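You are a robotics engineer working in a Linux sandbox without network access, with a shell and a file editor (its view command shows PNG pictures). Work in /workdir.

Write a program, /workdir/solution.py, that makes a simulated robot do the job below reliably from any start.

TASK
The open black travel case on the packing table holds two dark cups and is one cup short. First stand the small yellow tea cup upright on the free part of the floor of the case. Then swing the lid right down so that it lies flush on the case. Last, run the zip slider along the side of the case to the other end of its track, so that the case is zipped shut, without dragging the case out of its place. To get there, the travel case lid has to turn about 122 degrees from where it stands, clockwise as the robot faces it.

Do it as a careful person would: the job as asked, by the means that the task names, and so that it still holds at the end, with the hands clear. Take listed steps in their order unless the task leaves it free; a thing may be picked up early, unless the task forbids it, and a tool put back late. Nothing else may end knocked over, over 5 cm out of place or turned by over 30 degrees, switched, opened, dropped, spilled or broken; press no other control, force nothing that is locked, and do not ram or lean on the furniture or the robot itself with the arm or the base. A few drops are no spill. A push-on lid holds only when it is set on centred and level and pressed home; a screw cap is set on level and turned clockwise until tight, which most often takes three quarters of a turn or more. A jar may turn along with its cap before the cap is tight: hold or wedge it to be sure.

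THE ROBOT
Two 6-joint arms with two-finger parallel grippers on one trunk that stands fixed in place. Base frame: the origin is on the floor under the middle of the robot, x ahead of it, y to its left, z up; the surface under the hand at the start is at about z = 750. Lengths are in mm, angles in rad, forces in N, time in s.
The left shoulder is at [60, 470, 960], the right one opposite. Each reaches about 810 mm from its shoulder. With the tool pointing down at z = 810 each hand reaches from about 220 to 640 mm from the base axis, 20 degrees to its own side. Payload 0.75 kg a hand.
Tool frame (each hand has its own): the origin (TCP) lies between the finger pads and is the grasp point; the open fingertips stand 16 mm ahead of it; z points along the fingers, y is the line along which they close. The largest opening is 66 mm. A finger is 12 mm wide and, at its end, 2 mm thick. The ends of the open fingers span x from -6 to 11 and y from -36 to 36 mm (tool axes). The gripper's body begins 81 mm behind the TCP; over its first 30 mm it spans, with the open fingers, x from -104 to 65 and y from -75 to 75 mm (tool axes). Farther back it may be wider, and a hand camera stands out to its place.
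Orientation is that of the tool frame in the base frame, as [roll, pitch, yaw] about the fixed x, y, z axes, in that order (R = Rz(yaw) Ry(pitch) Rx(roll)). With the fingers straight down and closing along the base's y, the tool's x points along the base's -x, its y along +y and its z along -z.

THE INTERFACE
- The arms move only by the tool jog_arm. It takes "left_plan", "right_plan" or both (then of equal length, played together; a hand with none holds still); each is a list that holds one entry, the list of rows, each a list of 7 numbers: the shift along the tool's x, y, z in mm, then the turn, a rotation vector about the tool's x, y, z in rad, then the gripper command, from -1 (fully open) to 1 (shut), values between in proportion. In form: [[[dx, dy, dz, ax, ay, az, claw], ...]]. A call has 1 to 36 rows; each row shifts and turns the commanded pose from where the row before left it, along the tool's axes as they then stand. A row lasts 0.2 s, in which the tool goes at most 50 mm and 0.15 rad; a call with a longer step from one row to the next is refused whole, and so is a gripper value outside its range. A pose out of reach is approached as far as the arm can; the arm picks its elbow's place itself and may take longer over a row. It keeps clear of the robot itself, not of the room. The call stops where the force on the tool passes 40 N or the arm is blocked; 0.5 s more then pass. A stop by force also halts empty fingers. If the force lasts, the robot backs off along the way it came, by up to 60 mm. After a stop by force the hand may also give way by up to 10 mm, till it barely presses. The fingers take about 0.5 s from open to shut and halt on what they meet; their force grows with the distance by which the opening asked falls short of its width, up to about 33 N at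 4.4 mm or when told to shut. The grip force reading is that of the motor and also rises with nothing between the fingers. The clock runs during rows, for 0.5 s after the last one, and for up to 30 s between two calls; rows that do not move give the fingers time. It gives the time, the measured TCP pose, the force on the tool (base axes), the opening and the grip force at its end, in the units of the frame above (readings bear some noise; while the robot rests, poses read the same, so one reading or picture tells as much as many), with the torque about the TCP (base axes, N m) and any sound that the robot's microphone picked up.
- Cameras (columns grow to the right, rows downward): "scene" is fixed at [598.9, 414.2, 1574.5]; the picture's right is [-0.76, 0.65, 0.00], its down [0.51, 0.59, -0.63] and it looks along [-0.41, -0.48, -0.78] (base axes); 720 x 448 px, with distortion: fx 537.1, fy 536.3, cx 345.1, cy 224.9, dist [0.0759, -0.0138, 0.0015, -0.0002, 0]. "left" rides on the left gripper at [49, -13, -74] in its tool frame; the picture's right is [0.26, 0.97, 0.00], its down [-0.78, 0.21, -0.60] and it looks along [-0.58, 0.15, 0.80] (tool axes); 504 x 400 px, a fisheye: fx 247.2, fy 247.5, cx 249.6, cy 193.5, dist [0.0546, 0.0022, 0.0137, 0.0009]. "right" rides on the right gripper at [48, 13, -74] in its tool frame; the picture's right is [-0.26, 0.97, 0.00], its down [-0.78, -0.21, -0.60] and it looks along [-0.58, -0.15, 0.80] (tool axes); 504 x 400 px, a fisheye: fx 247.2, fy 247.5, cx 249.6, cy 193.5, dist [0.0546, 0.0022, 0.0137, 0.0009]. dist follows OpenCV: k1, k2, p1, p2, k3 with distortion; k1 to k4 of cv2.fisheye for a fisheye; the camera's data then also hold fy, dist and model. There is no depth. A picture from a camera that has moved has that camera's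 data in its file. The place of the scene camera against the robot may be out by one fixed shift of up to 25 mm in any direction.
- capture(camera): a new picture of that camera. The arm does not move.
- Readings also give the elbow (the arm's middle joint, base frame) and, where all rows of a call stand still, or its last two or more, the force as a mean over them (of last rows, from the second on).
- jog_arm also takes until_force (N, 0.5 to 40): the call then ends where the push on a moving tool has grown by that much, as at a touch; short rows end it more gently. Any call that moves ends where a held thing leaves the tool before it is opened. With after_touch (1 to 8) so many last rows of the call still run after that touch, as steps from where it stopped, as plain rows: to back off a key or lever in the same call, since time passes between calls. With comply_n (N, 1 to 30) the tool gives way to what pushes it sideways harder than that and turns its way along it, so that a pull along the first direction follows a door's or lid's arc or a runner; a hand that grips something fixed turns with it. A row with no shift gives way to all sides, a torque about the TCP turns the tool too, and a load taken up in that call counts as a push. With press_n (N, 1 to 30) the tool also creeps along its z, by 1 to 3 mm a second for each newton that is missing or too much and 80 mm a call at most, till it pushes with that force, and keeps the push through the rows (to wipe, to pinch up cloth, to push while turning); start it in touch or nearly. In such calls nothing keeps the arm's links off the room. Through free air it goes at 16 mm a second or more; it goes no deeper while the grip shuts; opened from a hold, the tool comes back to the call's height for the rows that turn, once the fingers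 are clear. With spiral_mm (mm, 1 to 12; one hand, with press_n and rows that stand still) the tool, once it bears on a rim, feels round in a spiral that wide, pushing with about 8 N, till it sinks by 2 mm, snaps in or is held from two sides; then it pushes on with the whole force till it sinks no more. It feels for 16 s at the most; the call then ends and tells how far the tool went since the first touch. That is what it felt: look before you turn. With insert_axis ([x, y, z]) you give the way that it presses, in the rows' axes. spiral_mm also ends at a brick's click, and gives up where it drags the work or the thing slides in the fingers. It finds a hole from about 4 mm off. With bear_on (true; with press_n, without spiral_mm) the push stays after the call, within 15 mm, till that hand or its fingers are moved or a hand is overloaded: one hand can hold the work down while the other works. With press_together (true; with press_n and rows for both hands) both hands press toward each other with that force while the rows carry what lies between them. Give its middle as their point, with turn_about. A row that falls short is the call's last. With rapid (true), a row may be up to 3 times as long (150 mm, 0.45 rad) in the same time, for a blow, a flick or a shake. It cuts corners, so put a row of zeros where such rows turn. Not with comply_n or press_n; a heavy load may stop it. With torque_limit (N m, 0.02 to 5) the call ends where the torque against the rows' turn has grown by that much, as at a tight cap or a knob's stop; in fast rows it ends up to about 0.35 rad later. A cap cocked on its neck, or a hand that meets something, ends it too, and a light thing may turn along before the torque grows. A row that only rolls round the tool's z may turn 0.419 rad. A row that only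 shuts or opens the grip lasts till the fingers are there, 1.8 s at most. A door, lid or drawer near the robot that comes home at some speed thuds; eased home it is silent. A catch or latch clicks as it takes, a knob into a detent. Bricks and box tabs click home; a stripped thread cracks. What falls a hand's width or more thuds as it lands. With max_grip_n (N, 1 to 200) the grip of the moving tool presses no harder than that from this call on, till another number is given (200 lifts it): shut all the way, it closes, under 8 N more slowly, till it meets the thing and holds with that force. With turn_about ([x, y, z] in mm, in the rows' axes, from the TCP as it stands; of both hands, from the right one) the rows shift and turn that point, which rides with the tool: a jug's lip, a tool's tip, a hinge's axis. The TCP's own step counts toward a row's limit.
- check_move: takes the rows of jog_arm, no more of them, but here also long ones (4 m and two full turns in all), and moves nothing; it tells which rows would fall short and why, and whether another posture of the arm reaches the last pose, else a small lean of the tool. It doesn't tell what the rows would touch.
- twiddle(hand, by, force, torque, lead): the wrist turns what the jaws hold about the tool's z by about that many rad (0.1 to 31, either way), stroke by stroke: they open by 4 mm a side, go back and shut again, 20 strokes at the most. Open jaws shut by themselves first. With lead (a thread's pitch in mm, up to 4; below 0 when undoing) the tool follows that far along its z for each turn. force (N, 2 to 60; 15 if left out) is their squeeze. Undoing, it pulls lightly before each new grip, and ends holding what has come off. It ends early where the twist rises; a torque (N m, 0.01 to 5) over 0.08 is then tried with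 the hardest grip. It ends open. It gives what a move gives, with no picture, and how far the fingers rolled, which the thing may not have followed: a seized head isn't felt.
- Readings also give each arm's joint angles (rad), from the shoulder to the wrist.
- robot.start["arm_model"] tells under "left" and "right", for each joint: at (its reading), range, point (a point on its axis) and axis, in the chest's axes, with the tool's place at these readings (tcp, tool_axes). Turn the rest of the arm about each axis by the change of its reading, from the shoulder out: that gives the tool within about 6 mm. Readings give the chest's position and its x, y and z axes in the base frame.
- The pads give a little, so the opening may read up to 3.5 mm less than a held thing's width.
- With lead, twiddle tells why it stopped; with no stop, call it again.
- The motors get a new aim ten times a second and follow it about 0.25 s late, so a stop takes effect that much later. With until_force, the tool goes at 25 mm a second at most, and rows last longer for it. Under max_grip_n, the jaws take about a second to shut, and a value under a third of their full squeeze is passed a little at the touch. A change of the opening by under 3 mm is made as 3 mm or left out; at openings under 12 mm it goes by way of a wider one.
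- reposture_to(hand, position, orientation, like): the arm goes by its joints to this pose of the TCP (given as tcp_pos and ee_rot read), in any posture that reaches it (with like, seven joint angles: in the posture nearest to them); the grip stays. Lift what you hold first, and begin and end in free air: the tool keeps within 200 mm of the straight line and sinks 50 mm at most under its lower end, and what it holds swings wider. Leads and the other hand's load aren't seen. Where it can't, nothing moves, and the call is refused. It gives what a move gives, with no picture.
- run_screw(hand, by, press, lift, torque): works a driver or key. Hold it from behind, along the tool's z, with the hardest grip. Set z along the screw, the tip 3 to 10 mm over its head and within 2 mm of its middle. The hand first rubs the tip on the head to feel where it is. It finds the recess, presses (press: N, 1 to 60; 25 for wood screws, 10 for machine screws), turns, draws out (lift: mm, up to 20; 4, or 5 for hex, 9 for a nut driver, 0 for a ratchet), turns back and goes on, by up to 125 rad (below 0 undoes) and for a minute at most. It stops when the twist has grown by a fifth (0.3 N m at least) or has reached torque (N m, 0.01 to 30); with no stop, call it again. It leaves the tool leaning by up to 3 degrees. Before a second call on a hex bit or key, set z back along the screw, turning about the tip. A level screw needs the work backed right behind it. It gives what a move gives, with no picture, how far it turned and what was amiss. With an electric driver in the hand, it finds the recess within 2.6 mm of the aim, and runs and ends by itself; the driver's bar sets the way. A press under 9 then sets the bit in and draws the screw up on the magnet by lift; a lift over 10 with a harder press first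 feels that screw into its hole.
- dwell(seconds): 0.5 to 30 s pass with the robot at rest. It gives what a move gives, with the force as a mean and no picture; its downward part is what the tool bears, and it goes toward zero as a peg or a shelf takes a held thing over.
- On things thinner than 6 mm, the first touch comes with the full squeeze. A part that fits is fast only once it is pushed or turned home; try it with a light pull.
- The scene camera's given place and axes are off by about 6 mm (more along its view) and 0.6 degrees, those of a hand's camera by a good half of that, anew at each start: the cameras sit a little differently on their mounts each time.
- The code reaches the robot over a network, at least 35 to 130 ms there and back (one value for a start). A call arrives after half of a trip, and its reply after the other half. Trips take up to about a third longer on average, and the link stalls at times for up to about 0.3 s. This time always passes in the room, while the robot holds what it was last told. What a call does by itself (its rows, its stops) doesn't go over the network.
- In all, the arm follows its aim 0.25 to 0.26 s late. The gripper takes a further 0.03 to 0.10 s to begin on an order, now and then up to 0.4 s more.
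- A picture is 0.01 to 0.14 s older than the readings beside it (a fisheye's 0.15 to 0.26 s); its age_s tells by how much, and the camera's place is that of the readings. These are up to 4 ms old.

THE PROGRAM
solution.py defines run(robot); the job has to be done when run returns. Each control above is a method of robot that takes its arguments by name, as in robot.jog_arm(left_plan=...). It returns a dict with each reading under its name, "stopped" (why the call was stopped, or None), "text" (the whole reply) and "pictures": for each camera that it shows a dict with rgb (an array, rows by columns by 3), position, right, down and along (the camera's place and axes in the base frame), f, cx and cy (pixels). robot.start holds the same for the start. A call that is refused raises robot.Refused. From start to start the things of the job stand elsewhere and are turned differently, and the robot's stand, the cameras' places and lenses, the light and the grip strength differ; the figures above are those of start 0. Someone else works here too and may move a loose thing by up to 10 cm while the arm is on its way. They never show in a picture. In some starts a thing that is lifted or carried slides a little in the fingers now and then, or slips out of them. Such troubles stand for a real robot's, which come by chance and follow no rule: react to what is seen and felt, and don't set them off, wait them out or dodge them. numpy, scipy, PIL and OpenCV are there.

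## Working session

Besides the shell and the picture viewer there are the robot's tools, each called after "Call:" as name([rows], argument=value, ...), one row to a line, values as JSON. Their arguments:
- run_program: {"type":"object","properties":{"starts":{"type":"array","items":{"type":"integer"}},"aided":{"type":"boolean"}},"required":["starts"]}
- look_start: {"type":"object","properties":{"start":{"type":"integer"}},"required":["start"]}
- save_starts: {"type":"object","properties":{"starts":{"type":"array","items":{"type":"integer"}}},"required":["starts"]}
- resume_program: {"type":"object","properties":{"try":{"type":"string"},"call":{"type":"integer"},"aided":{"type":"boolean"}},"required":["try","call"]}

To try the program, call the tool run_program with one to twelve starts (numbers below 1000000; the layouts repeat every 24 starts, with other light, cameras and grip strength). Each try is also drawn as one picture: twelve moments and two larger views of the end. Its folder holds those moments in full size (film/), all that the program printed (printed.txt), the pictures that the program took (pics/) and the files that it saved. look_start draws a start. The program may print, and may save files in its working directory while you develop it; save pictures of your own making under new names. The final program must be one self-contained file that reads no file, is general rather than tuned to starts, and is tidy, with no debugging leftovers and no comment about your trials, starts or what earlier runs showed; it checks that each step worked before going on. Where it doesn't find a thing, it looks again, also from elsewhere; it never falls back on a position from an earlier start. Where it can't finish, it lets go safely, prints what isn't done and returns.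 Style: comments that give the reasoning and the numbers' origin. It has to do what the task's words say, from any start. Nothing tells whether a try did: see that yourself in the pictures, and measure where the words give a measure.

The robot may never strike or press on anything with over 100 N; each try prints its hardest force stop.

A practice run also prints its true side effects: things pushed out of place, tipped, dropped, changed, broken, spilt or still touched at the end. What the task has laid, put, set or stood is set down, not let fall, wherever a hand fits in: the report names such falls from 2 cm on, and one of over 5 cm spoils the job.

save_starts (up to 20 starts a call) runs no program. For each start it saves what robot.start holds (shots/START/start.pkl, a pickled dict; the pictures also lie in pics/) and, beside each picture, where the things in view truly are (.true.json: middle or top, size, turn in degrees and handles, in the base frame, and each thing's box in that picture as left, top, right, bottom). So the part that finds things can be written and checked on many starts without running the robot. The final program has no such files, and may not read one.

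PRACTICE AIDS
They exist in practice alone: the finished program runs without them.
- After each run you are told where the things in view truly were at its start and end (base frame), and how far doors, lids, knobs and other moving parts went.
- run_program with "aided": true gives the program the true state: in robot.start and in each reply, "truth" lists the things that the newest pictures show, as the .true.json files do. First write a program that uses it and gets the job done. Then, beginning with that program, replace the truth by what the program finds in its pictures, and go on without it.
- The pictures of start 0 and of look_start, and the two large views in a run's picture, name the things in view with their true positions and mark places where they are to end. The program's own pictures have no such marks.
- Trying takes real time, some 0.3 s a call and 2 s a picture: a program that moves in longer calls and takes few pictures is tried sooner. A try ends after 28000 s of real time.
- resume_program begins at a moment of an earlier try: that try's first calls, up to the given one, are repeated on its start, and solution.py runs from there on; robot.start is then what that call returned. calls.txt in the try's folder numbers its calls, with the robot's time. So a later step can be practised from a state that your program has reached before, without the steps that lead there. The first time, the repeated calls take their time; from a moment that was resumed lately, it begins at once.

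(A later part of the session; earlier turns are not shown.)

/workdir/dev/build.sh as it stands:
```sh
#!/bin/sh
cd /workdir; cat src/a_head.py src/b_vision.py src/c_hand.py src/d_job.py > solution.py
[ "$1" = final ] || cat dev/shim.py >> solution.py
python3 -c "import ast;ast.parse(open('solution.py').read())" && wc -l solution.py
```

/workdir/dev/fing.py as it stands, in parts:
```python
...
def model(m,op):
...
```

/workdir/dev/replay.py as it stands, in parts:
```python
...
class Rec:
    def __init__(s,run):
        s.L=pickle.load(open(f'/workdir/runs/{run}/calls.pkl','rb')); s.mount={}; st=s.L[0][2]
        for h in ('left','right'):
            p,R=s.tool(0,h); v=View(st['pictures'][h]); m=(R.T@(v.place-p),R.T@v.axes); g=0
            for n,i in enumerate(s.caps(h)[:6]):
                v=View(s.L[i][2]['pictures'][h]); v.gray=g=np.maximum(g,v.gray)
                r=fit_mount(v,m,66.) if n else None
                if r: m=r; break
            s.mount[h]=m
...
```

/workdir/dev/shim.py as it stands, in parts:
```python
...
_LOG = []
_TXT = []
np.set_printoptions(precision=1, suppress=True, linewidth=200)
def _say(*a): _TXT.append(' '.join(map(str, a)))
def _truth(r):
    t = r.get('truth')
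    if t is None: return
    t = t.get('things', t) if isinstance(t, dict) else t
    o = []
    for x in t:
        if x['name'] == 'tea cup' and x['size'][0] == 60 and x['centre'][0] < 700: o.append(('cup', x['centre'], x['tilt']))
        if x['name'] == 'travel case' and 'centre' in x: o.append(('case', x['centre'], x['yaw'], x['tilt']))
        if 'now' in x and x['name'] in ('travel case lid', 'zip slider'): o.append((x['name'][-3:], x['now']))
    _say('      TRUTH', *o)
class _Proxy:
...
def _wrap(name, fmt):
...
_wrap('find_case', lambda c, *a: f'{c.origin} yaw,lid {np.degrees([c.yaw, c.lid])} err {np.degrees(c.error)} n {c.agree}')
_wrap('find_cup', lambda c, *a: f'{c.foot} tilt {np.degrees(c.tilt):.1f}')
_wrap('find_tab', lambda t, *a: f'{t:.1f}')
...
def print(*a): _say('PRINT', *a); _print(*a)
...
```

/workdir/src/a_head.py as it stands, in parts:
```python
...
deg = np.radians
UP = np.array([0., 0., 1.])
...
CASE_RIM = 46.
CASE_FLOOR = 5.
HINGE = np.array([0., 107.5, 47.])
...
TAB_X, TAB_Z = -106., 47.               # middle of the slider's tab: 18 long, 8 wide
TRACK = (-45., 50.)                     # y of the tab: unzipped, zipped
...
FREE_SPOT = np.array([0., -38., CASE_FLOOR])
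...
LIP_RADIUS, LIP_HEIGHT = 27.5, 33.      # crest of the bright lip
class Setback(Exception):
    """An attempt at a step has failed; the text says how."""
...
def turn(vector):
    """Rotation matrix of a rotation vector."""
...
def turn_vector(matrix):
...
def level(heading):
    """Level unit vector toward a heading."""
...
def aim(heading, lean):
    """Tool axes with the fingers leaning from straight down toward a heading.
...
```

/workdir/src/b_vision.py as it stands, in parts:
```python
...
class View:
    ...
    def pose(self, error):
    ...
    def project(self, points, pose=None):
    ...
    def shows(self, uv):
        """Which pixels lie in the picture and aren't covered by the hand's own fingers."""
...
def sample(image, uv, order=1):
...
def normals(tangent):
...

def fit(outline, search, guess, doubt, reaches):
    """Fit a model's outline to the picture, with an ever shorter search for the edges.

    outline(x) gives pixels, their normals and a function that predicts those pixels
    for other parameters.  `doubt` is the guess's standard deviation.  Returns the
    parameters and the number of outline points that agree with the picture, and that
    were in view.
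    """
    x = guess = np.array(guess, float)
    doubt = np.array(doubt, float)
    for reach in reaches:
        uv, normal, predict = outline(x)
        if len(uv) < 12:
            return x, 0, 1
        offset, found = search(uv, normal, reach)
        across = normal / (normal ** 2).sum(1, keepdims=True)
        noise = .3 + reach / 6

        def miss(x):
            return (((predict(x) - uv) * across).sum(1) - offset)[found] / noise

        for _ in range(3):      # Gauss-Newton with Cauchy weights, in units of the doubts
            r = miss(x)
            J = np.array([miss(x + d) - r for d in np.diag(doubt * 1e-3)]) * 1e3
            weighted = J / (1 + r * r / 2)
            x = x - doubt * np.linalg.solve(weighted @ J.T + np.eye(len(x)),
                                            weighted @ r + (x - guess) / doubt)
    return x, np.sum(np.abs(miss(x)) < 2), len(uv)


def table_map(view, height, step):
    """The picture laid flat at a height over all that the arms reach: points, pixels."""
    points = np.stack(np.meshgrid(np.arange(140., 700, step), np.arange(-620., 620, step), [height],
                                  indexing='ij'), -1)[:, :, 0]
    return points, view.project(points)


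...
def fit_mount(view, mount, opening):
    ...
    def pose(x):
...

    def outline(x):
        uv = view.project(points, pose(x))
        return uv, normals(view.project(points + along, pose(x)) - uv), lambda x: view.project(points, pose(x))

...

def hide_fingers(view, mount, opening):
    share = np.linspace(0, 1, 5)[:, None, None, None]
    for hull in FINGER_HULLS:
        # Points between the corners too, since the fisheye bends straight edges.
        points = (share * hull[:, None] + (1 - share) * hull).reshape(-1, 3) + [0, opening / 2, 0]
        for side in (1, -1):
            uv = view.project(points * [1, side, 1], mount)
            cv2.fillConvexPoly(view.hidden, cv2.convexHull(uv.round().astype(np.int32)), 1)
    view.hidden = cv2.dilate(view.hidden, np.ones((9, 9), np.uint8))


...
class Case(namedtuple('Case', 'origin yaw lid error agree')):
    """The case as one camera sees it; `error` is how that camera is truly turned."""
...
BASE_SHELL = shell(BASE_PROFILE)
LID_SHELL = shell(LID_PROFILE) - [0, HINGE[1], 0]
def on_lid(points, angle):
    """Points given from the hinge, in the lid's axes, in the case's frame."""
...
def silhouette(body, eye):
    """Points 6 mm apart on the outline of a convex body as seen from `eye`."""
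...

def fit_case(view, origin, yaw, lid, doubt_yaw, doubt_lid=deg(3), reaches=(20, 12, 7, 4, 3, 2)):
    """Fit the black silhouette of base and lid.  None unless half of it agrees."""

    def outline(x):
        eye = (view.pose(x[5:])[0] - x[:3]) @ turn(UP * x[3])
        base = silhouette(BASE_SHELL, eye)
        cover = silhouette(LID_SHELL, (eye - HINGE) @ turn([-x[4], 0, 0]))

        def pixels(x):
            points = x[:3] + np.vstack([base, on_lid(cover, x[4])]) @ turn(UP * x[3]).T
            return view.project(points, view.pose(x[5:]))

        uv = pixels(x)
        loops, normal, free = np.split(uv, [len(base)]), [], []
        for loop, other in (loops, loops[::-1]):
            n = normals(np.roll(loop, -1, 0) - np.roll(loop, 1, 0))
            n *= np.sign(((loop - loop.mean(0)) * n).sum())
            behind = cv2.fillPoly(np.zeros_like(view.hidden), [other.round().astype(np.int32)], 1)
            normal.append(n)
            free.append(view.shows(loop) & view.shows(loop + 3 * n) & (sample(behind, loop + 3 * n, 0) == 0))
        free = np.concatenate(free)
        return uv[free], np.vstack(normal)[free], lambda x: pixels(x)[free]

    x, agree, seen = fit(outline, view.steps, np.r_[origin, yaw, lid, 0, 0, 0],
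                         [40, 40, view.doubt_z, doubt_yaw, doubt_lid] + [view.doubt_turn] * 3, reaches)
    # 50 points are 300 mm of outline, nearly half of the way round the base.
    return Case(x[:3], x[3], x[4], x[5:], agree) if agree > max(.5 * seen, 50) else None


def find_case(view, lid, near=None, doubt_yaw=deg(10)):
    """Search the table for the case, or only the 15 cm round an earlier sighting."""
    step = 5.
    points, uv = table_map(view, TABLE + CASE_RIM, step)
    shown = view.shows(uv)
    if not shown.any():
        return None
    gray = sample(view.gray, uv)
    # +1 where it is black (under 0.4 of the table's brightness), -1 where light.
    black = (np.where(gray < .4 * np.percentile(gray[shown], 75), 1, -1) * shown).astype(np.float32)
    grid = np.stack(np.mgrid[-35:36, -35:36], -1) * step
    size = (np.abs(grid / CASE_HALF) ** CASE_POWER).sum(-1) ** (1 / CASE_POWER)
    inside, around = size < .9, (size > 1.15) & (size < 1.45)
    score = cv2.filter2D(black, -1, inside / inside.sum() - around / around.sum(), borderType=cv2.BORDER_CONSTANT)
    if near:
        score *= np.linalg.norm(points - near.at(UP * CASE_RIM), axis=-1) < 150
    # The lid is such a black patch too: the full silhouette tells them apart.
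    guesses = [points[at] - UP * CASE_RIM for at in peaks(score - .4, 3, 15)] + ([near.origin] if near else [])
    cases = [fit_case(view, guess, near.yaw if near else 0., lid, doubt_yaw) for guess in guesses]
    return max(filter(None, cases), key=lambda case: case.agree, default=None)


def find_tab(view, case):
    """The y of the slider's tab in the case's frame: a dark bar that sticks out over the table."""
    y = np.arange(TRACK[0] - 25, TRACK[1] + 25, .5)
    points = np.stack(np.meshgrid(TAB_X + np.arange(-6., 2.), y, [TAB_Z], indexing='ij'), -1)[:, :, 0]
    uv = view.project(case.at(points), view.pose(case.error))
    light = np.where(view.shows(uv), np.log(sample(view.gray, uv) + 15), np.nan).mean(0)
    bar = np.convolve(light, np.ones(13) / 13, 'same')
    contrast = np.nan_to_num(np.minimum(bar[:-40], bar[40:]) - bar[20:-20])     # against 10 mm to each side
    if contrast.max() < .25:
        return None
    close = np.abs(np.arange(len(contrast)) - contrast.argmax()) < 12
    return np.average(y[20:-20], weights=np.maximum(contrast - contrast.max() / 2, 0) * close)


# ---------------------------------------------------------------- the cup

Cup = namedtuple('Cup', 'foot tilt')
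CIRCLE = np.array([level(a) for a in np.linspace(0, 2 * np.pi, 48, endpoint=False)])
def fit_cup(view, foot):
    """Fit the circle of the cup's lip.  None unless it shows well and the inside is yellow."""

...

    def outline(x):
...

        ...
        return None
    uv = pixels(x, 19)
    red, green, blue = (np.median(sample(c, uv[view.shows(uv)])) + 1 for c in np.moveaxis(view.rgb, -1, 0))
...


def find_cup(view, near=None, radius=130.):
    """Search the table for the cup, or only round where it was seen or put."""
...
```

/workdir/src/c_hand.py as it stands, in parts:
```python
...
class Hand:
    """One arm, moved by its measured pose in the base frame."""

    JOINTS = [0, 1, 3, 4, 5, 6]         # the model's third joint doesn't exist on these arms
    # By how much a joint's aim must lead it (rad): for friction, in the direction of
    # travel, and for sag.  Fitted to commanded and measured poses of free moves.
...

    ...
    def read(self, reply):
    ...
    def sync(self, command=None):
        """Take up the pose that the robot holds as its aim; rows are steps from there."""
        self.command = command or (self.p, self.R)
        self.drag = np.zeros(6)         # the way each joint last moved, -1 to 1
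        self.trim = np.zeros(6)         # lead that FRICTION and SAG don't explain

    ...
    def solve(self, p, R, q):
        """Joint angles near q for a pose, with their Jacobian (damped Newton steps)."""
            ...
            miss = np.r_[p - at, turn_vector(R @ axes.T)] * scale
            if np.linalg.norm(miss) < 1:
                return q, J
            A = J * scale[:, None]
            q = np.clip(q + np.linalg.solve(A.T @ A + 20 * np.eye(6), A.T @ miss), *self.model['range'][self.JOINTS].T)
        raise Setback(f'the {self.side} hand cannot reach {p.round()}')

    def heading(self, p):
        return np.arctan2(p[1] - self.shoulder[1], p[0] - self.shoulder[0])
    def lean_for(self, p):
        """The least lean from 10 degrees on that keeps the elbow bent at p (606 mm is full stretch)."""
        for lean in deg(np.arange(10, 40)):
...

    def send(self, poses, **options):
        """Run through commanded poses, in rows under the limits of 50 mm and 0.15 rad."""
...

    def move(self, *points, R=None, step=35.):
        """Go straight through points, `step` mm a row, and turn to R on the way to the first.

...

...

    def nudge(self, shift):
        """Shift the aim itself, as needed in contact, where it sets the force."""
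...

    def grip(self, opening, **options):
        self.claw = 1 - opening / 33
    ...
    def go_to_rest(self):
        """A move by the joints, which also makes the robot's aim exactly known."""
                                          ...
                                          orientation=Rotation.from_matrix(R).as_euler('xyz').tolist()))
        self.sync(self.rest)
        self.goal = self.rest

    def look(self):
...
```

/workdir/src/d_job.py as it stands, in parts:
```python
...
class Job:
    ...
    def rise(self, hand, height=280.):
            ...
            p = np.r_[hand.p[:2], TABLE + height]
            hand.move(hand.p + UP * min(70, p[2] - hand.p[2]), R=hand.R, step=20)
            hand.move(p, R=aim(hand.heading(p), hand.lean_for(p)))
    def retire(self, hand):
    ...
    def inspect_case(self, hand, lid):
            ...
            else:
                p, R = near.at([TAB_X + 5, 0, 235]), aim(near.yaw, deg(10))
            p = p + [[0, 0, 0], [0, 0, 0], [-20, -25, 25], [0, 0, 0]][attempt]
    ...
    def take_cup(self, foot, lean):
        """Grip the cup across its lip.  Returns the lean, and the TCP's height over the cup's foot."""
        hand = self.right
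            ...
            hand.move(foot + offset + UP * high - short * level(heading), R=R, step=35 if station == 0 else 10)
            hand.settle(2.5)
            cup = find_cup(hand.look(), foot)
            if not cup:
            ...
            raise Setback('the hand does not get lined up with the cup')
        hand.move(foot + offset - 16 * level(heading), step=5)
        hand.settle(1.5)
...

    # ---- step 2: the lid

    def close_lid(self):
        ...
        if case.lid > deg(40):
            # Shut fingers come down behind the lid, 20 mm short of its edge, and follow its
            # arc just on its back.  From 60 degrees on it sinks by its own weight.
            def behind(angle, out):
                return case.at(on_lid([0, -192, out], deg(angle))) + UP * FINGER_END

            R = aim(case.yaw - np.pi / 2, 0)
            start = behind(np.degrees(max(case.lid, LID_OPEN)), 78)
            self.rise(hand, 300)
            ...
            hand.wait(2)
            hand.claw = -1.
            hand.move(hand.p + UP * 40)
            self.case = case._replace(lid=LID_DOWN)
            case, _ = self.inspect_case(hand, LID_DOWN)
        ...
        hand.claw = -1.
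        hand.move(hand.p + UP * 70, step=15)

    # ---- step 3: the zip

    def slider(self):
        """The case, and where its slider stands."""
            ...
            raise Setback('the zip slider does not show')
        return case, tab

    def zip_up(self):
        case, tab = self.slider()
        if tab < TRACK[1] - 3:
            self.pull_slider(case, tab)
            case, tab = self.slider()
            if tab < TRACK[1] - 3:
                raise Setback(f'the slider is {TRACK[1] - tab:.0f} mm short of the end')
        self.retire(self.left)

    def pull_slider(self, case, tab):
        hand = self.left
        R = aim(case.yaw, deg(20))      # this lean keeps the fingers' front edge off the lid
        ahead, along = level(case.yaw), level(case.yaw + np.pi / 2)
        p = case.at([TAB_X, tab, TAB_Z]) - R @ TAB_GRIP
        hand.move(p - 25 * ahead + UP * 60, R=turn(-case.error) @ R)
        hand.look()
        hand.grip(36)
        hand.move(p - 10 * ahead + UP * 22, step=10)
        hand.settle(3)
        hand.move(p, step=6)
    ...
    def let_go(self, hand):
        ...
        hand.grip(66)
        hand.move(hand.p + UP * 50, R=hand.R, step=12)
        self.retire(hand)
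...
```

```bash
cd /workdir && python3 - <<'EOF'
import re
s=open('src/b_vision.py').read()
a=s.index("def fit(outline"); b=s.index("def table_map")
s=s[:a]+'''def matched(search, predict, x, normal, reach):
    """Look for a model's outline, predict(x), in the picture, along its normals.

    Returns a function: by how much the outline for other parameters misses what was found.
    """
    uv = predict(x)
    offset, found = search(uv, normal, reach)
    across = normal / (normal ** 2).sum(1, keepdims=True)
    return lambda x: np.where(found, ((predict(x) - uv) * across).sum(1) - offset, 99)


def fit(match, guess, doubt, reaches, start=None):
    """Fit parameters, guessed to within `doubt`, with an ever shorter search for the outline.

    match(x, reach) gives a list of matched() outlines.  Returns the parameters and, for
    each point in view, whether it agrees with the picture.
    """
    guess, doubt = np.array(guess, float), np.array(doubt, float)
    x = guess if start is None else start
    for reach in reaches:
        outlines = match(x, reach)

        def miss(x):
            return np.concatenate([outline(x) for outline in outlines]) / (.3 + reach / 6)

        for _ in range(3):      # Gauss-Newton with Cauchy weights, in units of the doubts
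            r = miss(x)
            J = np.array([miss(x + d) - r for d in np.diag(doubt * 1e-3)]) * 1e3
            weighted = J / (1 + r * r / 2)
            x = x - doubt * np.linalg.solve(weighted @ J.T + np.eye(len(x)),
                                            weighted @ r + (x - guess) / doubt)
    return x, np.abs(miss(x)) < 2


'''+s[b:]
a=s.index("    def outline(x):\n        uv = view.project(points, pose(x))"); b=s.index("def hide_fingers")
s=s[:a]+'''    def pixels(x, points=points):
        return view.project(points, pose(x))

    def match(x, reach):
        return [matched(view.steps, pixels, x, normals(pixels(x, points + along) - pixels(x)), reach)]

    x, agree = fit(match, np.zeros(6), [4, 3, 4] + [deg(.3)] * 3, (18, 12, 6, 3, 2))
    return pose(x) if agree.mean() > .88 else None


'''+s[b:]
a=s.index("def fit_case"); b=s.index("def find_case")
s=s[:a]+'''def match_case(view, x, reach):
    """x holds the case's origin, its yaw, the lid's angle and the camera's error."""
    eye = (view.pose(x[5:])[0] - x[:3]) @ turn(UP * x[3])
    base = silhouette(BASE_SHELL, eye)
    lid = silhouette(LID_SHELL, (eye - HINGE) @ turn([-x[4], 0, 0]))

    def pixels(x):
        return view.project(x[:3] + np.vstack([base, on_lid(lid, x[4])]) @ turn(UP * x[3]).T, view.pose(x[5:]))

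    loops, normal, free = np.split(pixels(x), [len(base)]), [], []
    for loop, other in (loops, loops[::-1]):    # where one part lies before the other, there is no edge
        n = normals(np.roll(loop, -1, 0) - np.roll(loop, 1, 0))
        n *= np.sign(((loop - loop.mean(0)) * n).sum())
        behind = cv2.fillPoly(np.zeros_like(view.hidden), [other.round().astype(np.int32)], 1)
        normal.append(n)
        free.append(view.shows(loop) & view.shows(loop + 3 * n) & (sample(behind, loop + 3 * n, 0) == 0))
    free = np.concatenate(free)
    return matched(view.steps, lambda x: pixels(x)[free], x, np.vstack(normal)[free], reach)


def fit_case(views, guess, doubt_yaw):
    """Fit the dark silhouette of base and lid in views of one camera.  None unless half of it agrees."""
    x = np.r_[guess.origin, guess.yaw, guess.lid]
    x, agree = fit(lambda x, reach: [match_case(view, x, reach) for view in views], np.r_[x, 0, 0, 0],
                   [40, 40, views[0].doubt_z, doubt_yaw, deg(3)] + [views[0].doubt_turn] * 3,
                   (20, 12, 7, 4, 3, 2), np.r_[x, guess.error])
    # 50 points are 300 mm of outline, nearly half of the way round the base.
    return Case(x[:3], x[3], x[4], x[5:], agree.sum()) if agree.sum() > max(.5 * len(agree), 50) else None


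'''+s[b:]
s=s.replace('''    cases = [fit_case(view, guess, near.yaw if near else 0., lid, doubt_yaw) for guess in guesses]
''','''    cases = [fit_case([view], Case(guess, near.yaw if near else 0., lid, np.zeros(3), 0), doubt_yaw)
             for guess in guesses]
''')
a=s.index("def find_tab"); b=s.index("# ---------------------------------------------------------------- the cup")
s=s[:a]+'''def find_tab(view, case):
    """The y of the slider's tab in the case's frame: a bar that sticks out over the table."""
    y = np.arange(TRACK[0] - 25, TRACK[1] + 25, .5)
    points = np.stack(np.meshgrid(TAB_X + np.arange(-6., 2.), y, [TAB_Z], indexing='ij'), -1)[:, :, 0]
    uv = view.project(case.at(points), view.pose(case.error))
    # The metal is dark or shines brightly, but it is never as warm in colour as the wood.
    red, blue = (np.log(sample(view.rgb[..., c], uv) + 15) for c in (0, 2))
    woody = np.where(view.shows(uv), red + 2 * (red - blue), np.nan).mean(0)
    bar = np.convolve(woody, np.ones(13) / 13, 'same')
    contrast = np.nan_to_num(np.minimum(bar[:-40], bar[40:]) - bar[20:-20])     # against 10 mm to each side
    if contrast.max() < .25:
        return None
    close = np.abs(np.arange(len(contrast)) - contrast.argmax()) < 12
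    return np.average(y[20:-20], weights=np.maximum(contrast - contrast.max() / 2, 0) * close)


'''+s[b:]
a=s.index("    def outline(x):\n        uv = pixels(x)\n        free = view.shows(uv)"); b=s.index("    uv = pixels(x, 19)")
s=s[:a]+'''    def match(x, reach):
        free = view.shows(pixels(x))
        outward = pixels(x, LIP_RADIUS + 1) - pixels(x)
        return [matched(view.ridges, lambda x: pixels(x)[free], x, outward[free], reach)]

    # The lip's apparent radius is doubtful by half a pixel; from afar it tells no depth.
    blur = .5 * np.linalg.norm(foot - view.place) / view.focal[0]
    x, agree = fit(match, np.r_[foot, 0, 0, 0],
                   [15, 15, view.doubt_z, view.doubt_turn, view.doubt_turn, blur], (6, 4, 2, 2))
    if agree.sum() < max(.7 * len(agree), 24):
        return None
'''+s[b:]
open('src/b_vision.py','w').write(s)

s=open('src/c_hand.py').read()
a=s.index("    # By how much a joint's aim"); b=s.index("    def __init__")
s=s[:a]+'\n'+s[b:]
s=s.replace('''        self.command = command or (self.p, self.R)
''','''        self.command = self.goal = command or (self.p, self.R)
''').replace("        self.trim = np.zeros(6)         # lead that FRICTION and SAG don't explain","        self.trim = np.zeros(3)         # what lead() has been found to miss hereabouts")
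s=s.replace('''        self.sync(self.rest)
        self.goal = self.rest
''','''        self.sync(self.rest)
''')
s=s.replace("< 588:","< 570:").replace('''        """The least lean from 10 degrees on that keeps the elbow bent at p (606 mm is full stretch)."""''','''        """The least lean, from 10 degrees on, that keeps the elbow well bent at p.

        The wrist reaches 606 mm; beyond 570 friction reads nearly as a force stop.
        """''')
s=s.replace('''            if np.linalg.norm(miss) < 1:
                return q, J
            A = J * scale[:, None]
            q = np.clip(q + np.linalg.solve(A.T @ A + 20 * np.eye(6), A.T @ miss), *self.model['range'][self.JOINTS].T)
''','''            A = J * scale[:, None]
            q = np.clip(q + np.linalg.solve(A.T @ A + 20 * np.eye(6), A.T @ miss), *self.model['range'][self.JOINTS].T)
            if np.linalg.norm(miss) < .5:
                return q, J
''')
a=s.index("    def move("); b=s.index("    def nudge")
s=s[:a]+'''    def lead(self, J, drag):
        """Shift and turn by which the aim must lead the tool, for the joints' friction and sag.

        The figures (mrad) are fitted to commanded and measured poses of free moves; the
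        shoulder's grow with its load.  Without them the hand sinks by 15 to 30 mm whenever
        the shoulder changes direction.
        """
        load = abs(J[2, 1]) / 430
        friction = np.array([3.2, 3 + 13.5 * load, 7.5, 3.4, 3.7, 4])
        sag = np.array([0, -21.5 * load, -4.5, 0, 0, 0])
        return np.split(J @ (friction * drag + sag) / 1000, 2)

    def move(self, *points, R=None, step=35.):
        """Go straight through points, `step` mm a row, and turn to R on the way to the first."""
        p0, R0, drag, poses = self.p, self.goal[1], self.drag, []
        R = R0 if R is None else R
        q, _ = self.solve(p0, R0, self.q)
        for p in points:
            spin = turn_vector(R @ R0.T)
            n = int(max(np.linalg.norm(p - p0) / step, np.linalg.norm(spin) / .1)) + 1
            for share in np.arange(1, n + 1) / n:
                at, axes, before = p0 + share * (p - p0), turn(share * spin) @ R0, q
                q, J = self.solve(at, axes, q)
                drag = np.clip(drag + (q - before) / .003, -1, 1)
                shift, twist = self.lead(J, drag)
                poses.append((at + shift + self.trim, turn(twist) @ axes))
            p0, R0 = p, R
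        self.goal, self.drag = (p0, R), drag
        self.send(poses)
        self.trim *= np.exp(-np.linalg.norm(poses[-1][0] - poses[0][0]) / 150)

    def settle(self, within=3., across=None):
        """Correct what the last free move has missed; `across` is a limit along the jaws' line."""
        for _ in range(3):
            miss = self.goal[0] - self.p
            if np.linalg.norm(miss) < within and abs(miss @ self.R[:, 1]) < (across or within):
                break
            self.trim = np.clip(self.trim + .6 * miss, -10, 10)
            self.move(self.goal[0])

'''+s[b:]
open('src/c_hand.py','w').write(s)

s=open('src/d_job.py').read()
s=s.replace("hand.move(hand.p + UP * min(70, p[2] - hand.p[2]), R=hand.R, step=20)","hand.move(hand.p + UP * min(70, p[2] - hand.p[2]), step=20)")
s=s.replace("hand.move(hand.p + UP * 50, R=hand.R, step=12)","hand.move(hand.p + UP * 50, step=12)")
s=s.replace("near.at([TAB_X + 5, 0, 235])","near.at([TAB_X - 15, 0, 235])")
s=s.replace('''            hand.settle(2.5)
            cup = find_cup(hand.look(), foot)''','''            hand.settle(5)
            cup = find_cup(hand.look(), foot)''')
a=s.index("        hand.move(foot + offset - 16"); b=s.index("    # ---- step 2")
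s=s[:a]+'''        hand.move(foot + offset - 18 * level(heading), step=5)
        hand.settle(5, across=1.3)
        hand.move(foot + offset, step=5)
        hand.settle(3.5)
        hand.grip(0, max_grip_n=22)
        if not 50 < hand.opening < 62:
            raise Setback(f'the jaws closed to {hand.opening} mm, not on the 60 mm cup')
        return lean, foot - hand.p

    def set_cup_down(self, case, lean, hang):
        hand = self.right
        spot = case.at(FREE_SPOT)
        R = aim(hand.heading(spot), lean)
        hang = R @ hand.goal[1].T @ hang
        over = spot - hang + UP * (CASE_RIM - CASE_FLOOR + 22)
        hand.move(np.r_[hand.p[:2], over[2]], step=12)
        hand.move(over, R=R, step=20)
        # The cup may have slid in the fingers.
        view = hand.look()
        if hand.opening < 45:
            raise Setback('the cup has slipped out')
        cup = find_cup(view, hand.p + hang, 30)
        hand.move(spot - (cup.foot - hand.p if cup else hang) + UP * 12, step=8)
        hand.feel_down(36)
        hand.grip(66)
        hand.move(hand.p + UP * 60 - 12 * level(hand.heading(spot)), step=10)

'''+s[b:]
s=s.replace("Returns the lean, and the TCP's height over the cup's foot.","Returns the lean, and where the cup's foot is from the TCP.")
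s=s.replace("[0, -192, out]","[0, -188, out]").replace("LID_OPEN)), 78)","LID_OPEN)), 88)").replace("20 mm short of its edge","27 mm short of its edge")
s=s.replace('''        hand.claw = -1.
        hand.move(hand.p + UP * 70, step=15)
''','''        hand.move(hand.p + UP * 70, step=15)
        hand.claw = -1.
''')
s=s.replace('''        return case, tab

''','''        return case, tab, view

''')
a=s.index("    def zip_up"); b=s.index("        R = aim(case.yaw, deg(20))")
s=s[:a]+'''    def zip_up(self):
        case, tab, view = self.slider()
        if tab < TRACK[1] - 3:
            self.pull_slider(case, tab, view)
            case, tab, _ = self.slider()
            if tab < TRACK[1] - 3:
                raise Setback(f'the slider is {TRACK[1] - tab:.0f} mm short of the end')
        self.retire(self.left)

    def pull_slider(self, case, tab, view):
        hand = self.left
        # One view from above can't tell the hand's tilt from a shift; a second, nearer one can.
        hand.move(case.at([TAB_X + 5, tab, TAB_Z + 100]), R=aim(case.yaw, deg(12)))
        nearer = hand.look()
        case = fit_case([view, nearer], case, deg(1.5))
        tab = find_tab(nearer, case) if case else None
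        if tab is None:
            raise Setback('the zip slider does not show from close by')
'''+s[b:]
open('src/d_job.py','w').write(s)
s=open('src/c_hand.py').read()
s=s.replace('''    def grip(''','''    def feel_down(self, most):
        """Lower until something below holds the hand back by 7 mm, about 4 N; then ease off."""
        lead = self.command[0][2] - self.p[2]
        for _ in range(int(most / 3)):
            before = self.p[2]
            self.nudge(-3 * UP)
            if before - self.p[2] > 1.5:        # still sinking freely
                lead = self.command[0][2] - self.p[2]
            elif self.command[0][2] - self.p[2] < min(lead, 2) - 7:
                break
        self.nudge(5 * UP)

    def grip(''')
open('src/c_hand.py','w').write(s)
s=open('dev/shim.py').read()
s=s.replace("_wrap('find_cup'","""_fc = fit_case
def fit_case(views, *a):
    c = _fc(views, *a)
    if len(views) > 1: _say('     fit2', c and f'{c.origin} yaw,lid {np.degrees([c.yaw, c.lid])} err {np.degrees(c.error)} n {c.agree}')
    return c
_wrap('find_cup'""")
s=s.replace("    _say('      TRUTH', *o)","    if o != _T[0]: _say('      TRUTH', *o)\n    _T[0] = o").replace("_TXT = []","_TXT = []; _T = [0]")
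open('dev/shim.py','w').write(s)
EOF
dev/build.sh; cat > /tmp/a.py <<'EOF'
exec(open('dev/replay.py').read())
r=Rec('016_start1')
for i,lid,o in [(20,125,[400,100]),(65,125,[400,100]),(75,3.7,[412,82]),(85,3.7,[390,100])]:
    v=r.view(i); near=Case(np.r_[o,750.],0.01,deg(lid),None,0); c=find_case(v,deg(lid),near,deg(1.5)); print(c and (c.origin,np.degrees(c.error)),find_tab(v,c))
print(find_cup(r.view(48),np.array([400,55,812.]),30))
EOF
python3 /tmp/a.py
```

```text
937 solution.py
(array([398.8,  92.3, 747.9]), array([ 1.5, -0.1, -2.9])) None
(array([412.4,  82.3, 747.1]), array([-4.5, -2.1, -1.9])) -32.16146915440524
(array([390.3, 121.8, 759.8]), array([5.5, 1.4, 2.6])) -46.71409815304189
(array([377.2,  81.9, 751. ]), array([0.8, 0.1, 0.8])) -41.898612665946914
Cup(foot=array([400. ,  53.5, 815. ]), tilt=np.float64(0.06894331174733072))
```

Call:
run_program(starts=[1], aided=true)

```text
start 1: the program ran to its end; ended at 77 s after 70 calls; force stops 0; side effects: none; picture: runs/017_start1/film.png
truly, at the start (base frame, mm): tea cup middle [292.0, -127.0, 767.0], turned -29.0 degrees; travel case top [400.0, 100.0, 755.0], turned 1.0 degrees; travel case lid middle [399.0, 295.0, 868.0], turned to 125.0 degrees (shut 0.0, open 125.0); zip slider middle [301.0, 55.0, 798.0], slid to 95.0 (shut 0.0, open 95.0); travel case middle [400.0, 100.0, 773.0], turned 0.0 degrees; tea cup middle [368.0, 140.0, 771.0], turned 1.0 degrees; tea cup middle [432.0, 135.0, 771.0], turned 1.0 degrees; pressed tea button middle [530.0, -125.0, 761.0], turned -90.0 degrees; tea dish middle [530.0, -140.0, 759.0], turned -90.0 degrees; pressed tea button middle [530.0, -155.0, 761.0], turned -90.0 degrees; dial middle [530.0, 350.0, 798.0], turned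 to 0.0 degrees (shut 0.0, open 355.0)
truly, at the end (base frame, mm): tea cup middle [227.0, -86.0, 767.0], turned -30.0 degrees; travel case top [400.0, 100.0, 755.0], turned 1.0 degrees; travel case lid middle [399.0, 295.0, 868.0], turned to 125.0 degrees (shut 0.0, open 125.0); zip slider middle [301.0, 55.0, 798.0], slid to 95.0 (shut 0.0, open 95.0); travel case middle [400.0, 100.0, 773.0], turned 0.0 degrees; dial middle [530.0, 350.0, 798.0], turned to 0.0 degrees (shut 0.0, open 355.0); tea cup middle [368.0, 140.0, 771.0], turned 1.0 degrees; tea cup middle [432.0, 135.0, 771.0], turned 1.0 degrees; tea scale tare button middle [514.0, 465.0, 769.0], slid to -0.0 (shut 0.0, open 2.0); tea timer middle [530.0, 350.0, 767.0], turned -90.0 degrees; pressed tea button middle [530.0, -125.0, 761.0], turned -90.0 degrees; tea dish middle [530.0, -140.0, 759.0], turned -90.0 degrees; pressed tea button middle [530.0, -155.0, 761.0], turned -90.0 degrees
truly, parts that move: travel case lid turns from 0 (shut) to 125 (open) degrees: 125 at the start, 125 to 125 on the way, 125 at the end; zip slider slides from 0 (shut) to 95 (open) mm: 95 at the start, 95 to 95 on the way, 95 at the end; dial turns from 0 (shut) to 355 (open) degrees: 0 at the start, 0 to 0 on the way, 0 at the end; tea scale tare button slides from 0 (shut) to 2 (open) mm: -0 at the start, -0 to -0 on the way, -0 at the end
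Setback in standing the cup in the case: the jaws closed to 0.0 mm, not on the 60 mm cup
Setback in standing the cup in the case: the right hand cannot reach [ 348.  -31. 1111.]
Traceback (most recent call last):
  File "solution.py", line 870, in run
    step()
    ~~~~^^
  File "solution.py", line 688, in pack_cup
    grip = self.take_cup(cup.foot if cup else self.locate_cup(), lean)
                                              ~~~~~~~~~~~~~~~^^
  File "solution.py", line 675, in locate_cup
    cup = next(filter(None, map(find_cup, self.sweep(self.right))), None)
  File "solution.py", line 619, in sweep
    hand.move(p, R=aim(heading, deg(8)))
    ~~~~~~~~~^^^^^^^^^^^^^^^^^^^^^^^^^^^
  File "solution.py", line 510, in move
    q, _ = self.solve(p0, R0, self.q)
           ~~~~~~~~~~^^^^^^^^^^^^^^^^
  File "solution.py", line 460, in solve
    raise Setback(f'the {self.side} hand cannot reach {p.round()}')
<run_path>.Setback: the right hand cannot reach [ 348.  -31. 1111.]

During handling of the above exception, another exception occurred:

Traceback (most recent call last):
  File "solution.py", line 935, in run
    try: _run(_Proxy(robot))
         ~~~~^^^^^^^^^^^^^^^
  File "solution.py", line 875, in run
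    job.let_go(hand)
    ~~~~~~~~~~^^^^^^
  File "solution.py", line 855, in let_go
    hand.move(hand.p + UP * 50, step=12)
    ~~~~~~~~~^^^^^^^^^^^^^^^^^^^^^^^^^^^
  File "solution.py", line 510, in move
    q, _ = self.solve(p0, R0, self.q)
           ~~~~~~~~~~^^^^^^^^^^^^^^^^
  File "solution.py", line 460, in solve
    raise Setback(f'the {self.side} hand cannot reach {p.round()}')
<run_path>.Setback: the right hand cannot reach [ 348.  -32. 1112.]
```

```bash
cd /workdir && cut -c1-150 runs/017_start1/log.txt | grep -v calibrate | sed -n '8,75p' | sed 's/ F \[.*op/ op/'
```

```text
     fit_mount [ 48.5  14.  -69.6] change [-1.2  1.6  4.1] [-0. -0. -0.]
  capture 17 scene
     find_case [424.3 102.8 751.1] yaw,lid [  0.6 123. ] err [-0.2 -0.6  0. ] n 201
18 move<inspect_case r t 18.5 [387.    7.9 940. ] miss [1.1 3.2 1.1] lead [0.2 6.3 9.7] op 66.0 0.0 
  capture 20 right
      TRUTH ('cup', [292.0, -127.0, 767.0], 0) ('lid', 125.0) ('der', 95.0) ('case', [400.0, 100.0, 773.0], 0.0, 0)
     find_case [400.1  92.3 747.8] yaw,lid [  1.3 126.4] err [ 1.7 -0.3 -2.8] n 106
     find_cup None
  capture 21 scene
     find_cup [ 307.4 -120.   748.7] tilt 0.1
22 move<take_cup r t 21.7 [ 290.9 -143.4  881.3] miss [-0.6 -0.8  0.6] lead [ 1.5  0.6 14.1] op 66.0 0.0 
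  capture 24 right
     find_cup [ 294.4 -136.9  746.7] tilt 2.8
25 move<take_cup r t 24.8 [ 281.2 -155.3  823.5] miss [ 0.7  0.6 -1.9] lead [ 0.3  0.9 -0.8] op 66.0 0.1 
  capture 27 right
      TRUTH ('cup', [227.0, -86.0, 767.0], 0) ('lid', 125.0) ('der', 95.0) ('case', [400.0, 100.0, 773.0], 0.0, 0)
     find_cup [228.3 -96.1 744.5] tilt 1.7
28 move<take_cup r t 27.4 [ 280.4 -155.7  872.7] miss [0.4 0.3 0.3] lead [ 3.9  6.2 16.8] op 66.0 0.0 
29 move<take_cup r t 28.5 [ 216.3 -124.4  875.2] miss [-0.2  1.2  1.2] lead [-0.2  5.1 15. ] op 66.0 0.0 
  capture 31 right
     find_cup [230.8 -95.3 744.7] tilt 2.3
32 move<take_cup r t 31.2 [ 218.1 -118.9  839.2] miss [  3.7   3.8 -19.6] lead [  5.1   4.3 -17.9] op 66.0 0.2 
33 move<settle r t 32.2 [ 220.1 -116.9  834.7] miss [  1.7   1.8 -15.1] lead [  7.5   9.4 -20.1] op 66.0 0.1 
34 move<settle r t 33.0 [ 219.6 -116.7  834.6] miss [  2.2   1.6 -15. ] lead [  8.6   9.3 -20.7] op 66.0 0.1 
35 move<settle r t 33.7 [ 220.7 -117.3  834.1] miss [  1.1   2.2 -14.5] lead [  8.5  10.1 -20.7] op 66.0 0.0 
  capture 37 right
     find_cup [231.9 -93.8 744.7] tilt 1.7
38 move<take_cup r t 35.9 [ 219.8 -119.4  833. ] miss [  2.3   4.  -51.4] lead [  8.    8.  -60.2] op 66.0 0.1 
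39 move<settle r t 36.8 [ 219.9 -120.3  837.6] miss [  2.2   4.9 -56. ] lead [  8.9  11.9 -63.8] op 66.0 0.1 
40 move<settle r t 37.8 [ 219.  -121.   837.6] miss [  3.1   5.6 -56. ] lead [ 10.7  15.2 -63.5] op 66.0 0.0 
41 move<settle r t 38.7 [ 221.  -116.3  837.3] miss [  1.1   0.9 -55.7] lead [ 10.5  14.5 -62.1] op 66.0 0.0 
  capture 43 right
     find_cup [232.  -93.8 744.8] tilt 1.7
44 move<take_cup r t 43.1 [ 225.5 -107.5  842.8] miss [ -0.8  -2.4 -61.2] lead [  8.   10.6 -65.3] op 66.0 0.1 
45 move<settle r t 44.0 [ 222.4 -114.   841.7] miss [  2.3   4.1 -60.1] lead [  6.7   8.1 -68.8] op 66.0 0.0 
46 move<settle r t 45.0 [ 222.6 -113.2  839.2] miss [  2.1   3.3 -57.6] lead [  7.3   9.  -66.3] op 66.0 0.2 
47 move<settle r t 46.0 [ 222.4 -113.6  840.1] miss [  2.3   3.7 -58.5] lead [  8.   10.2 -67.2] op 66.0 0.1 
48 move<take_cup r t 49.3 [229.1 -97.4 840.3] miss [  3.    3.9 -58.7] lead [ 10.6  15.2 -61.8] op 66.0 0.0 
49 move<settle r t 50.3 [229.3 -97.1 840. ] miss [  2.8   3.6 -58.4] lead [  8.8  10.6 -66.3] op 66.0 0.2 
50 move<settle r t 51.4 [228.9 -98.1 837.6] miss [  3.2   4.6 -56. ] lead [  9.8  12.  -64.3] op 66.0 0.0 
51 move<settle r t 52.4 [230.3 -94.7 837.2] miss [  1.8   1.2 -55.6] lead [ 10.5  12.7 -62.2] op 66.0 0.1 
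52 grip<take_cup r t 54.9 [231.2 -93.5 836.5] miss  lead [  9.6  11.5 -61.5] op 0.0 10.5 
PRINT Setback in standing the cup in the case: the jaws closed to 0.0 mm, not on the 60 mm cup
54 grip<let_go r t 57.3 [232.1 -93.1 837. ] miss  lead [  8.7  11.1 -62. ] op 65.5 0.0 
56 move<let_go r t 60.3 [232.1 -92.3 944.6] miss [  0.1  -0.6 -57.6] lead [  8.9  12.  -47.3] op 65.5 0.0 
57 move<rise r t 61.9 [ 231.4  -93.2 1075.4] miss [  0.7   0.9 -60.8] lead [  5.7   6.3 -47.9] op 65.5 0.0 
58 move<rise r t 63.1 [ 230.5  -98.  1091.9] miss [  1.6   5.7 -61.9] lead [  6.3  10.6 -60.6] op 65.5 0.2 
59 move<retire r t 65.6 [ 288.5 -332.7 1094.7] miss [  1.5   2.7 -64.7] lead [  3.    4.2 -62.7] op 65.5 0.2 
60 move<inspect_case r t 68.7 [ 359.9   -6.9 1001.1] miss [  5.2   6.7 -63.3] lead [  4.9  10.6 -56.2] op 65.5 0.1 
  capture 62 right
     find_case [395.8  92.6 747.6] yaw,lid [  1.3 125.8] err [ 1.6  0.3 -2.8] n 115
     find_cup None
  capture 63 scene
     find_cup None
64 move<rise r t 71.3 [ 354.   -14.6 1090.1] miss [  5.8   8.  -60.1] lead [  4.    9.8 -52.4] op 65.5 0.0 
65 move<rise r t 72.3 [ 353.3  -13.5 1086.1] miss [  6.5   6.9 -56.1] lead [  3.4   5.3 -30.6] op 65.5 0.1 
66 move<sweep r t 73.3 [ 348.4  -31.2 1110.5] miss [ -63.2 -308.9  -50.4] lead [ -66.4 -310.8  -45.3] op 65.5 0.0 
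  capture 68 right
     find_cup None
PRINT Setback in standing the cup in the case: the right hand cannot reach [ 348.  -31. 1111.]
69 grip<let_go r t 75.2 [ 348.1  -31.5 1111.3] miss  lead [ -66.1 -310.5  -46.1] op 65.5 0.0 
PRINT Traceback (most recent call last):
  File "solution.py", line 870, in run
    step()
    ~~~~^^
  File "solution.py", line 688, in pack_cup
    grip = self.take_cup(cup.foot if cup else self.locate_cup(), lean)
                                              ~~~~~~~~~~~~~~~^^
```

```bash
cd /workdir && cat > /tmp/a.py <<'EOF'
import pickle
L=pickle.load(open('runs/017_start1/calls.pkl','rb'))
for i in (29,32,33,38,66):
    print(i,len(L[i][1]['right_plan'][0]),[l for l in L[i][2]['text'].split('\n') if not l.startswith(('left','right_','chest'))],L[i][2]['right_force'],L[i][2]['right_ee_rot'],L[i][2]['right_joint angles'],list(L[i][2].keys())[-5:])
EOF
python3 /tmp/a.py; cat tools_list.py | head -30
```

```text
29 3 ['clock: 28.5', "right joints allow a turn about the tool's z of: [2.967, -2.967]"] [1.6, 0.8, -8.6] [3.138, 0.328, -1.993] [1.143, 0.079, 0.0, 2.178, 0.009, 0.557, -0.012] ["right joints allow a turn about the tool's z of", 'chest position', 'chest axes', 'truth', 'pictures']
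32 6 ['clock: 31.2', "right hand out of reach, approached as far as the arm can: row 5 (row 5: the arm would meet the robot's body; short by 9.0 mm and 0.0 rad)", "right joints allow a turn about the tool's z of: [1.92, 0.0]"] [-0.4, 2.2, 6.5] [3.14, 0.328, -1.988] [1.145, 0.182, 0.0, 2.194, 0.01, 0.44, -0.017] ["right joints allow a turn about the tool's z of", 'chest position', 'chest axes', 'truth', 'pictures']
33 1 ['clock: 32.2', "right hand out of reach, approached as far as the arm can: row 1 (row 1: the arm would meet the robot's body; short by 5.0 mm and 0.0 rad)", "right joints allow a turn about the tool's z of: [1.92, 0.0]"] [-1.2, 0.0, 4.7] [3.141, 0.337, -1.994] [1.145, 0.197, 0.0, 2.194, 0.002, 0.415, -0.005] ["right joints allow a turn about the tool's z of", 'chest position', 'chest axes', 'truth', 'pictures']
38 6 ['clock: 35.9', "right hand out of reach, approached as far as the arm can: row 2 (row 2: the arm would meet the robot's body; short by 9.0 mm and 0.0 rad)", "right joints allow a turn about the tool's z of: [1.92, 0.0]"] [1.8, 6.8, -0.1] [3.138, 0.325, -1.995] [1.14, 0.199, 0.0, 2.194, 0.012, 0.424, -0.019] ["right joints allow a turn about the tool's z of", 'chest position', 'chest axes', 'truth', 'pictures']
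66 11 ['clock: 73.3', 'right hand out of reach, approached as far as the arm can: row 2 (row 2: the arm is stretched; short by 34.0 mm and 0.035 rad)', "right joints allow a turn about the tool's z of: [2.967, -2.967]"] [2.9, 4.6, -4.4] [-3.14, 0.15, -2.155] [0.99, 0.721, 0.0, 0.281, -0.002, 1.991, 0.002] ["right joints allow a turn about the tool's z of", 'chest position', 'chest axes', 'truth', 'pictures']
import json,sys,pickle,glob
import numpy as np, cv2
ims=[]
for s in range(24):
    T=json.load(open(f'shots/{s}/pics/000_scene.true.json'))['things']
    d=pickle.load(open(f'shots/{s}/start.pkl','rb'))
    cup=[t for t in T if t['name']=='tea cup' and t['size'][0]==60]
    case=[t for t in T if t['name']=='travel case' and 'centre' in t]
    print(s, cup[0]['centre'] if cup else None, case[0]['centre'] if case else None, d['left_tcp_pos'], d['right_tcp_pos'], d['pictures']['scene']['position'])
    im=d['pictures']['scene']['rgb'][:,:,::-1].copy()
    cv2.putText(im,str(s),(10,30),0,1,(0,255,255),2)
    ims.append(im)
for k in range(4):
    a=ims[k*6:k*6+6]
    cv2.imwrite(f'pics/scenes{k}.png',np.vstack([np.hstack(a[i*2:i*2+2]) for i in range(3)]))
```

```bash
cd /workdir && cat src/a_head.py src/b_vision.py src/c_hand.py > solution.py && cat >> solution.py <<'EOF'
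def run(robot):
    h=Hand(robot,'right',(np.array([330., -200., 950.]), aim(deg(45), deg(10)))); h.go_to_rest()
    def chk(p,R):
        p0,R0=h.command; p1=p+UP*130
        rows=[[*((p1-p0)@R0),*turn_vector(R0.T@R),-1],[*((p-p1)@R),0,0,0,-1]]
        return robot.check_move(right_plan=[np.array(rows).tolist()])
    r=chk(np.array([300,-100,782.]),aim(deg(60),deg(20))); print(r)
    r=chk(np.array([210,-100,782.]),aim(deg(60),deg(20))); print(r)
    out=[]
    for y in (-90,-250):
      for hd,lean in [(None,20),(None,10),(None,0),(90,20),(110,20),(135,20),(135,10),(20,10),(0,0),(0,-10),(0,-20)]:
        lo,hi=180,290
        for _ in range(5):
            x=(lo+hi)/2; p=np.array([x,y,782.]); r=chk(p,aim(h.heading(p) if hd is None else deg(hd),deg(lean)))
            if 'short' in r['text'].replace('no row would fall short','') and 'row ' in r['text']: lo=x; why=r['text'][:90]
            else: hi=x
        print(y,hd,lean,round(hi))
EOF
```

```text
(no output)
```

Call:
run_program(starts=[1], aided=true)

```text
start 1: the program ran to its end; ended at 7 s after 113 calls; force stops 0; side effects: none; picture: runs/018_start1/film.png
truly, at the start (base frame, mm): tea cup middle [292.0, -127.0, 767.0], turned -29.0 degrees; travel case top [400.0, 100.0, 755.0], turned 1.0 degrees; travel case lid middle [399.0, 295.0, 868.0], turned to 125.0 degrees (shut 0.0, open 125.0); zip slider middle [301.0, 55.0, 798.0], slid to 95.0 (shut 0.0, open 95.0); travel case middle [400.0, 100.0, 773.0], turned 0.0 degrees; tea cup middle [368.0, 140.0, 771.0], turned 1.0 degrees; tea cup middle [432.0, 135.0, 771.0], turned 1.0 degrees; pressed tea button middle [530.0, -125.0, 761.0], turned -90.0 degrees; tea dish middle [530.0, -140.0, 759.0], turned -90.0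 degrees; pressed tea button middle [530.0, -155.0, 761.0], turned -90.0 degrees; dial middle [530.0, 350.0, 798.0], turned to 0.0 degrees (shut 0.0, open 355.0)
truly, at the end (base frame, mm): tea cup middle [292.0, -127.0, 767.0], turned -29.0 degrees; travel case top [400.0, 100.0, 755.0], turned 1.0 degrees; travel case lid middle [399.0, 295.0, 868.0], turned to 125.0 degrees (shut 0.0, open 125.0); zip slider middle [301.0, 55.0, 798.0], slid to 95.0 (shut 0.0, open 95.0); pressed tea button middle [530.0, -155.0, 761.0], turned -90.0 degrees; tea dish middle [530.0, -140.0, 759.0], turned -90.0 degrees; pressed tea button middle [530.0, -125.0, 761.0], turned -90.0 degrees; tasting bowl middle [540.0, -290.0, 773.0], turned -90.0 degrees; travel case middle [400.0, 100.0, 773.0], turned 0.0 degrees; small gift box lid middle [560.0, -470.0, 837.0], turned -88.0 degrees; tea cup middle [368.0, 140.0, 771.0], turned 1.0 degrees; tea cup middle [432.0, 135.0, 771.0], turned 1.0 degrees; small gift box middle [560.0, -470.0, 798.0], turned -88.0 degrees; worn gift box lid middle [743.0, -152.0, 820.0], turned -88.0 degrees; tea cup middle [700.0, -350.0, 767.0], turned -90.0 degrees; dial middle [530.0, 350.0, 798.0], turned to 0.0 degrees (shut 0.0, open 355.0)
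truly, parts that move: travel case lid turns from 0 (shut) to 125 (open) degrees: 125 at the start, 125 to 125 on the way, 125 at the end; zip slider slides from 0 (shut) to 95 (open) mm: 95 at the start, 95 to 95 on the way, 95 at the end; dial turns from 0 (shut) to 355 (open) degrees: 0 at the start, 0 to 0 on the way, 0 at the end
0], 'yaw': 1.0}, {'name': 'travel case lid', 'centre': [399.0, 295.0, 868.0], 'handles': [[400.0, 338.0, 967.0]], 'moves': 'turns', 'axis': [-1.0, 0.0, 0.0], 'pivot': [400.0, 208.0, 797.0], 'now': 125.0, 'shut_open': [0.0, 125.0]}, {'name': 'zip slider', 'centre': [301.0, 55.0, 798.0], 'handles': [[292.0, 55.0, 797.0]], 'moves': 'slides', 'axis': [0.0, -1.0, 0.0], 'now': 95.0, 'shut_open': [0.0, 95.0]}, {'name': 'pressed tea button', 'centre': [530.0, -155.0, 761.0], 'size': [25.0, 25.0, 14.0], 'yaw': -90.0, 'tilt': 0, 'foot_top_z': [754.0, 768.0]}, {'name': 'tea dish', 'centre': [530.0, -140.0, 759.0], 'size': [104.0, 104.0, 18.0], 'yaw': -90.0, 'tilt': 0, 'foot_top_z': [750.0, 768.0]}, {'name': 'pressed tea button', 'centre': [530.0, -125.0, 761.0], 'size': [25.0, 25.0, 14.0], 'yaw': -90.0, 'tilt': 0, 'foot_top_z': [754.0, 768.0]}, {'name': 'tasting bowl', 'centre': [540.0, -290.0, 773.0], 'size': [81.0, 81.0, 47.0], 'yaw': -90.0, 'tilt': 0, 'foot_top_z': [750.0, 797.0]}, {'name': 'travel case', 'centre': [400.0, 100.0, 773.0], 'size': [179.0, 215.0, 46.0], 'yaw': 0.0, 'tilt': 0, 'foot_top_z': [750.0, 796.0]}, {'name': 'small gift box lid', 'centre': [560.0, -470.0, 837.0], 'size': [200.0, 150.0, 26.0], 'yaw': -88.0, 'tilt': 0, 'foot_top_z': [824.0, 850.0]}, {'name': 'tea cup', 'centre': [368.0, 140.0, 771.0], 'size': [54.0, 54.0, 31.0], 'yaw': 1.0, 'tilt': 0, 'foot_top_z': [755.0, 786.0]}, {'name': 'tea cup', 'centre': [432.0, 135.0, 771.0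], 'size': [54.0, 54.0, 31.0], 'yaw': 1.0, 'tilt': 0, 'foot_top_z': [755.0, 786.0]}, {'name': 'small gift box', 'centre': [560.0, -470.0, 798.0], 'size': [192.0, 142.0, 96.0], 'yaw': -88.0, 'tilt': 0, 'foot_top_z': [750.0, 846.0]}, {'name': 'worn gift box lid', 'centre': [743.0, -152.0, 820.0], 'size': [235.0, 185.0, 24.0], 'yaw': -88.0, 'tilt': 0, 'foot_top_z': [808.0, 832.0]}, {'name': 'tea cup', 'centre': [700.0, -350.0, 767.0], 'size': [60.0, 60.0, 34.0], 'yaw': -90.0, 'tilt': 0, 'foot_top_z': [750.0, 784.0]}, {'name': 'dial', 'centre': [530.0, 350.0, 798.0], 'moves': 'turns', 'axis': [0.0, 0.0, -1.0], 'pivot': [530.0, 350.0, 789.0], 'now': 0.0, 'shut_open': [0.0, 355.0]}], 'pictures': {}}
-90 None 20 252
-90 None 10 249
-90 None 0 245
-90 90 20 238
-90 110 20 238
-90 135 20 228
-90 135 10 232
-90 20 10 232
-90 0 0 208
-90 0 -10 197
-90 0 -20 194
-250 None 20 252
-250 None 10 249
-250 None 0 242
-250 90 20 238
-250 110 20 238
-250 135 20 228
-250 135 10 232
-250 20 10 235
-250 0 0 208
-250 0 -10 197
-250 0 -20 194
```

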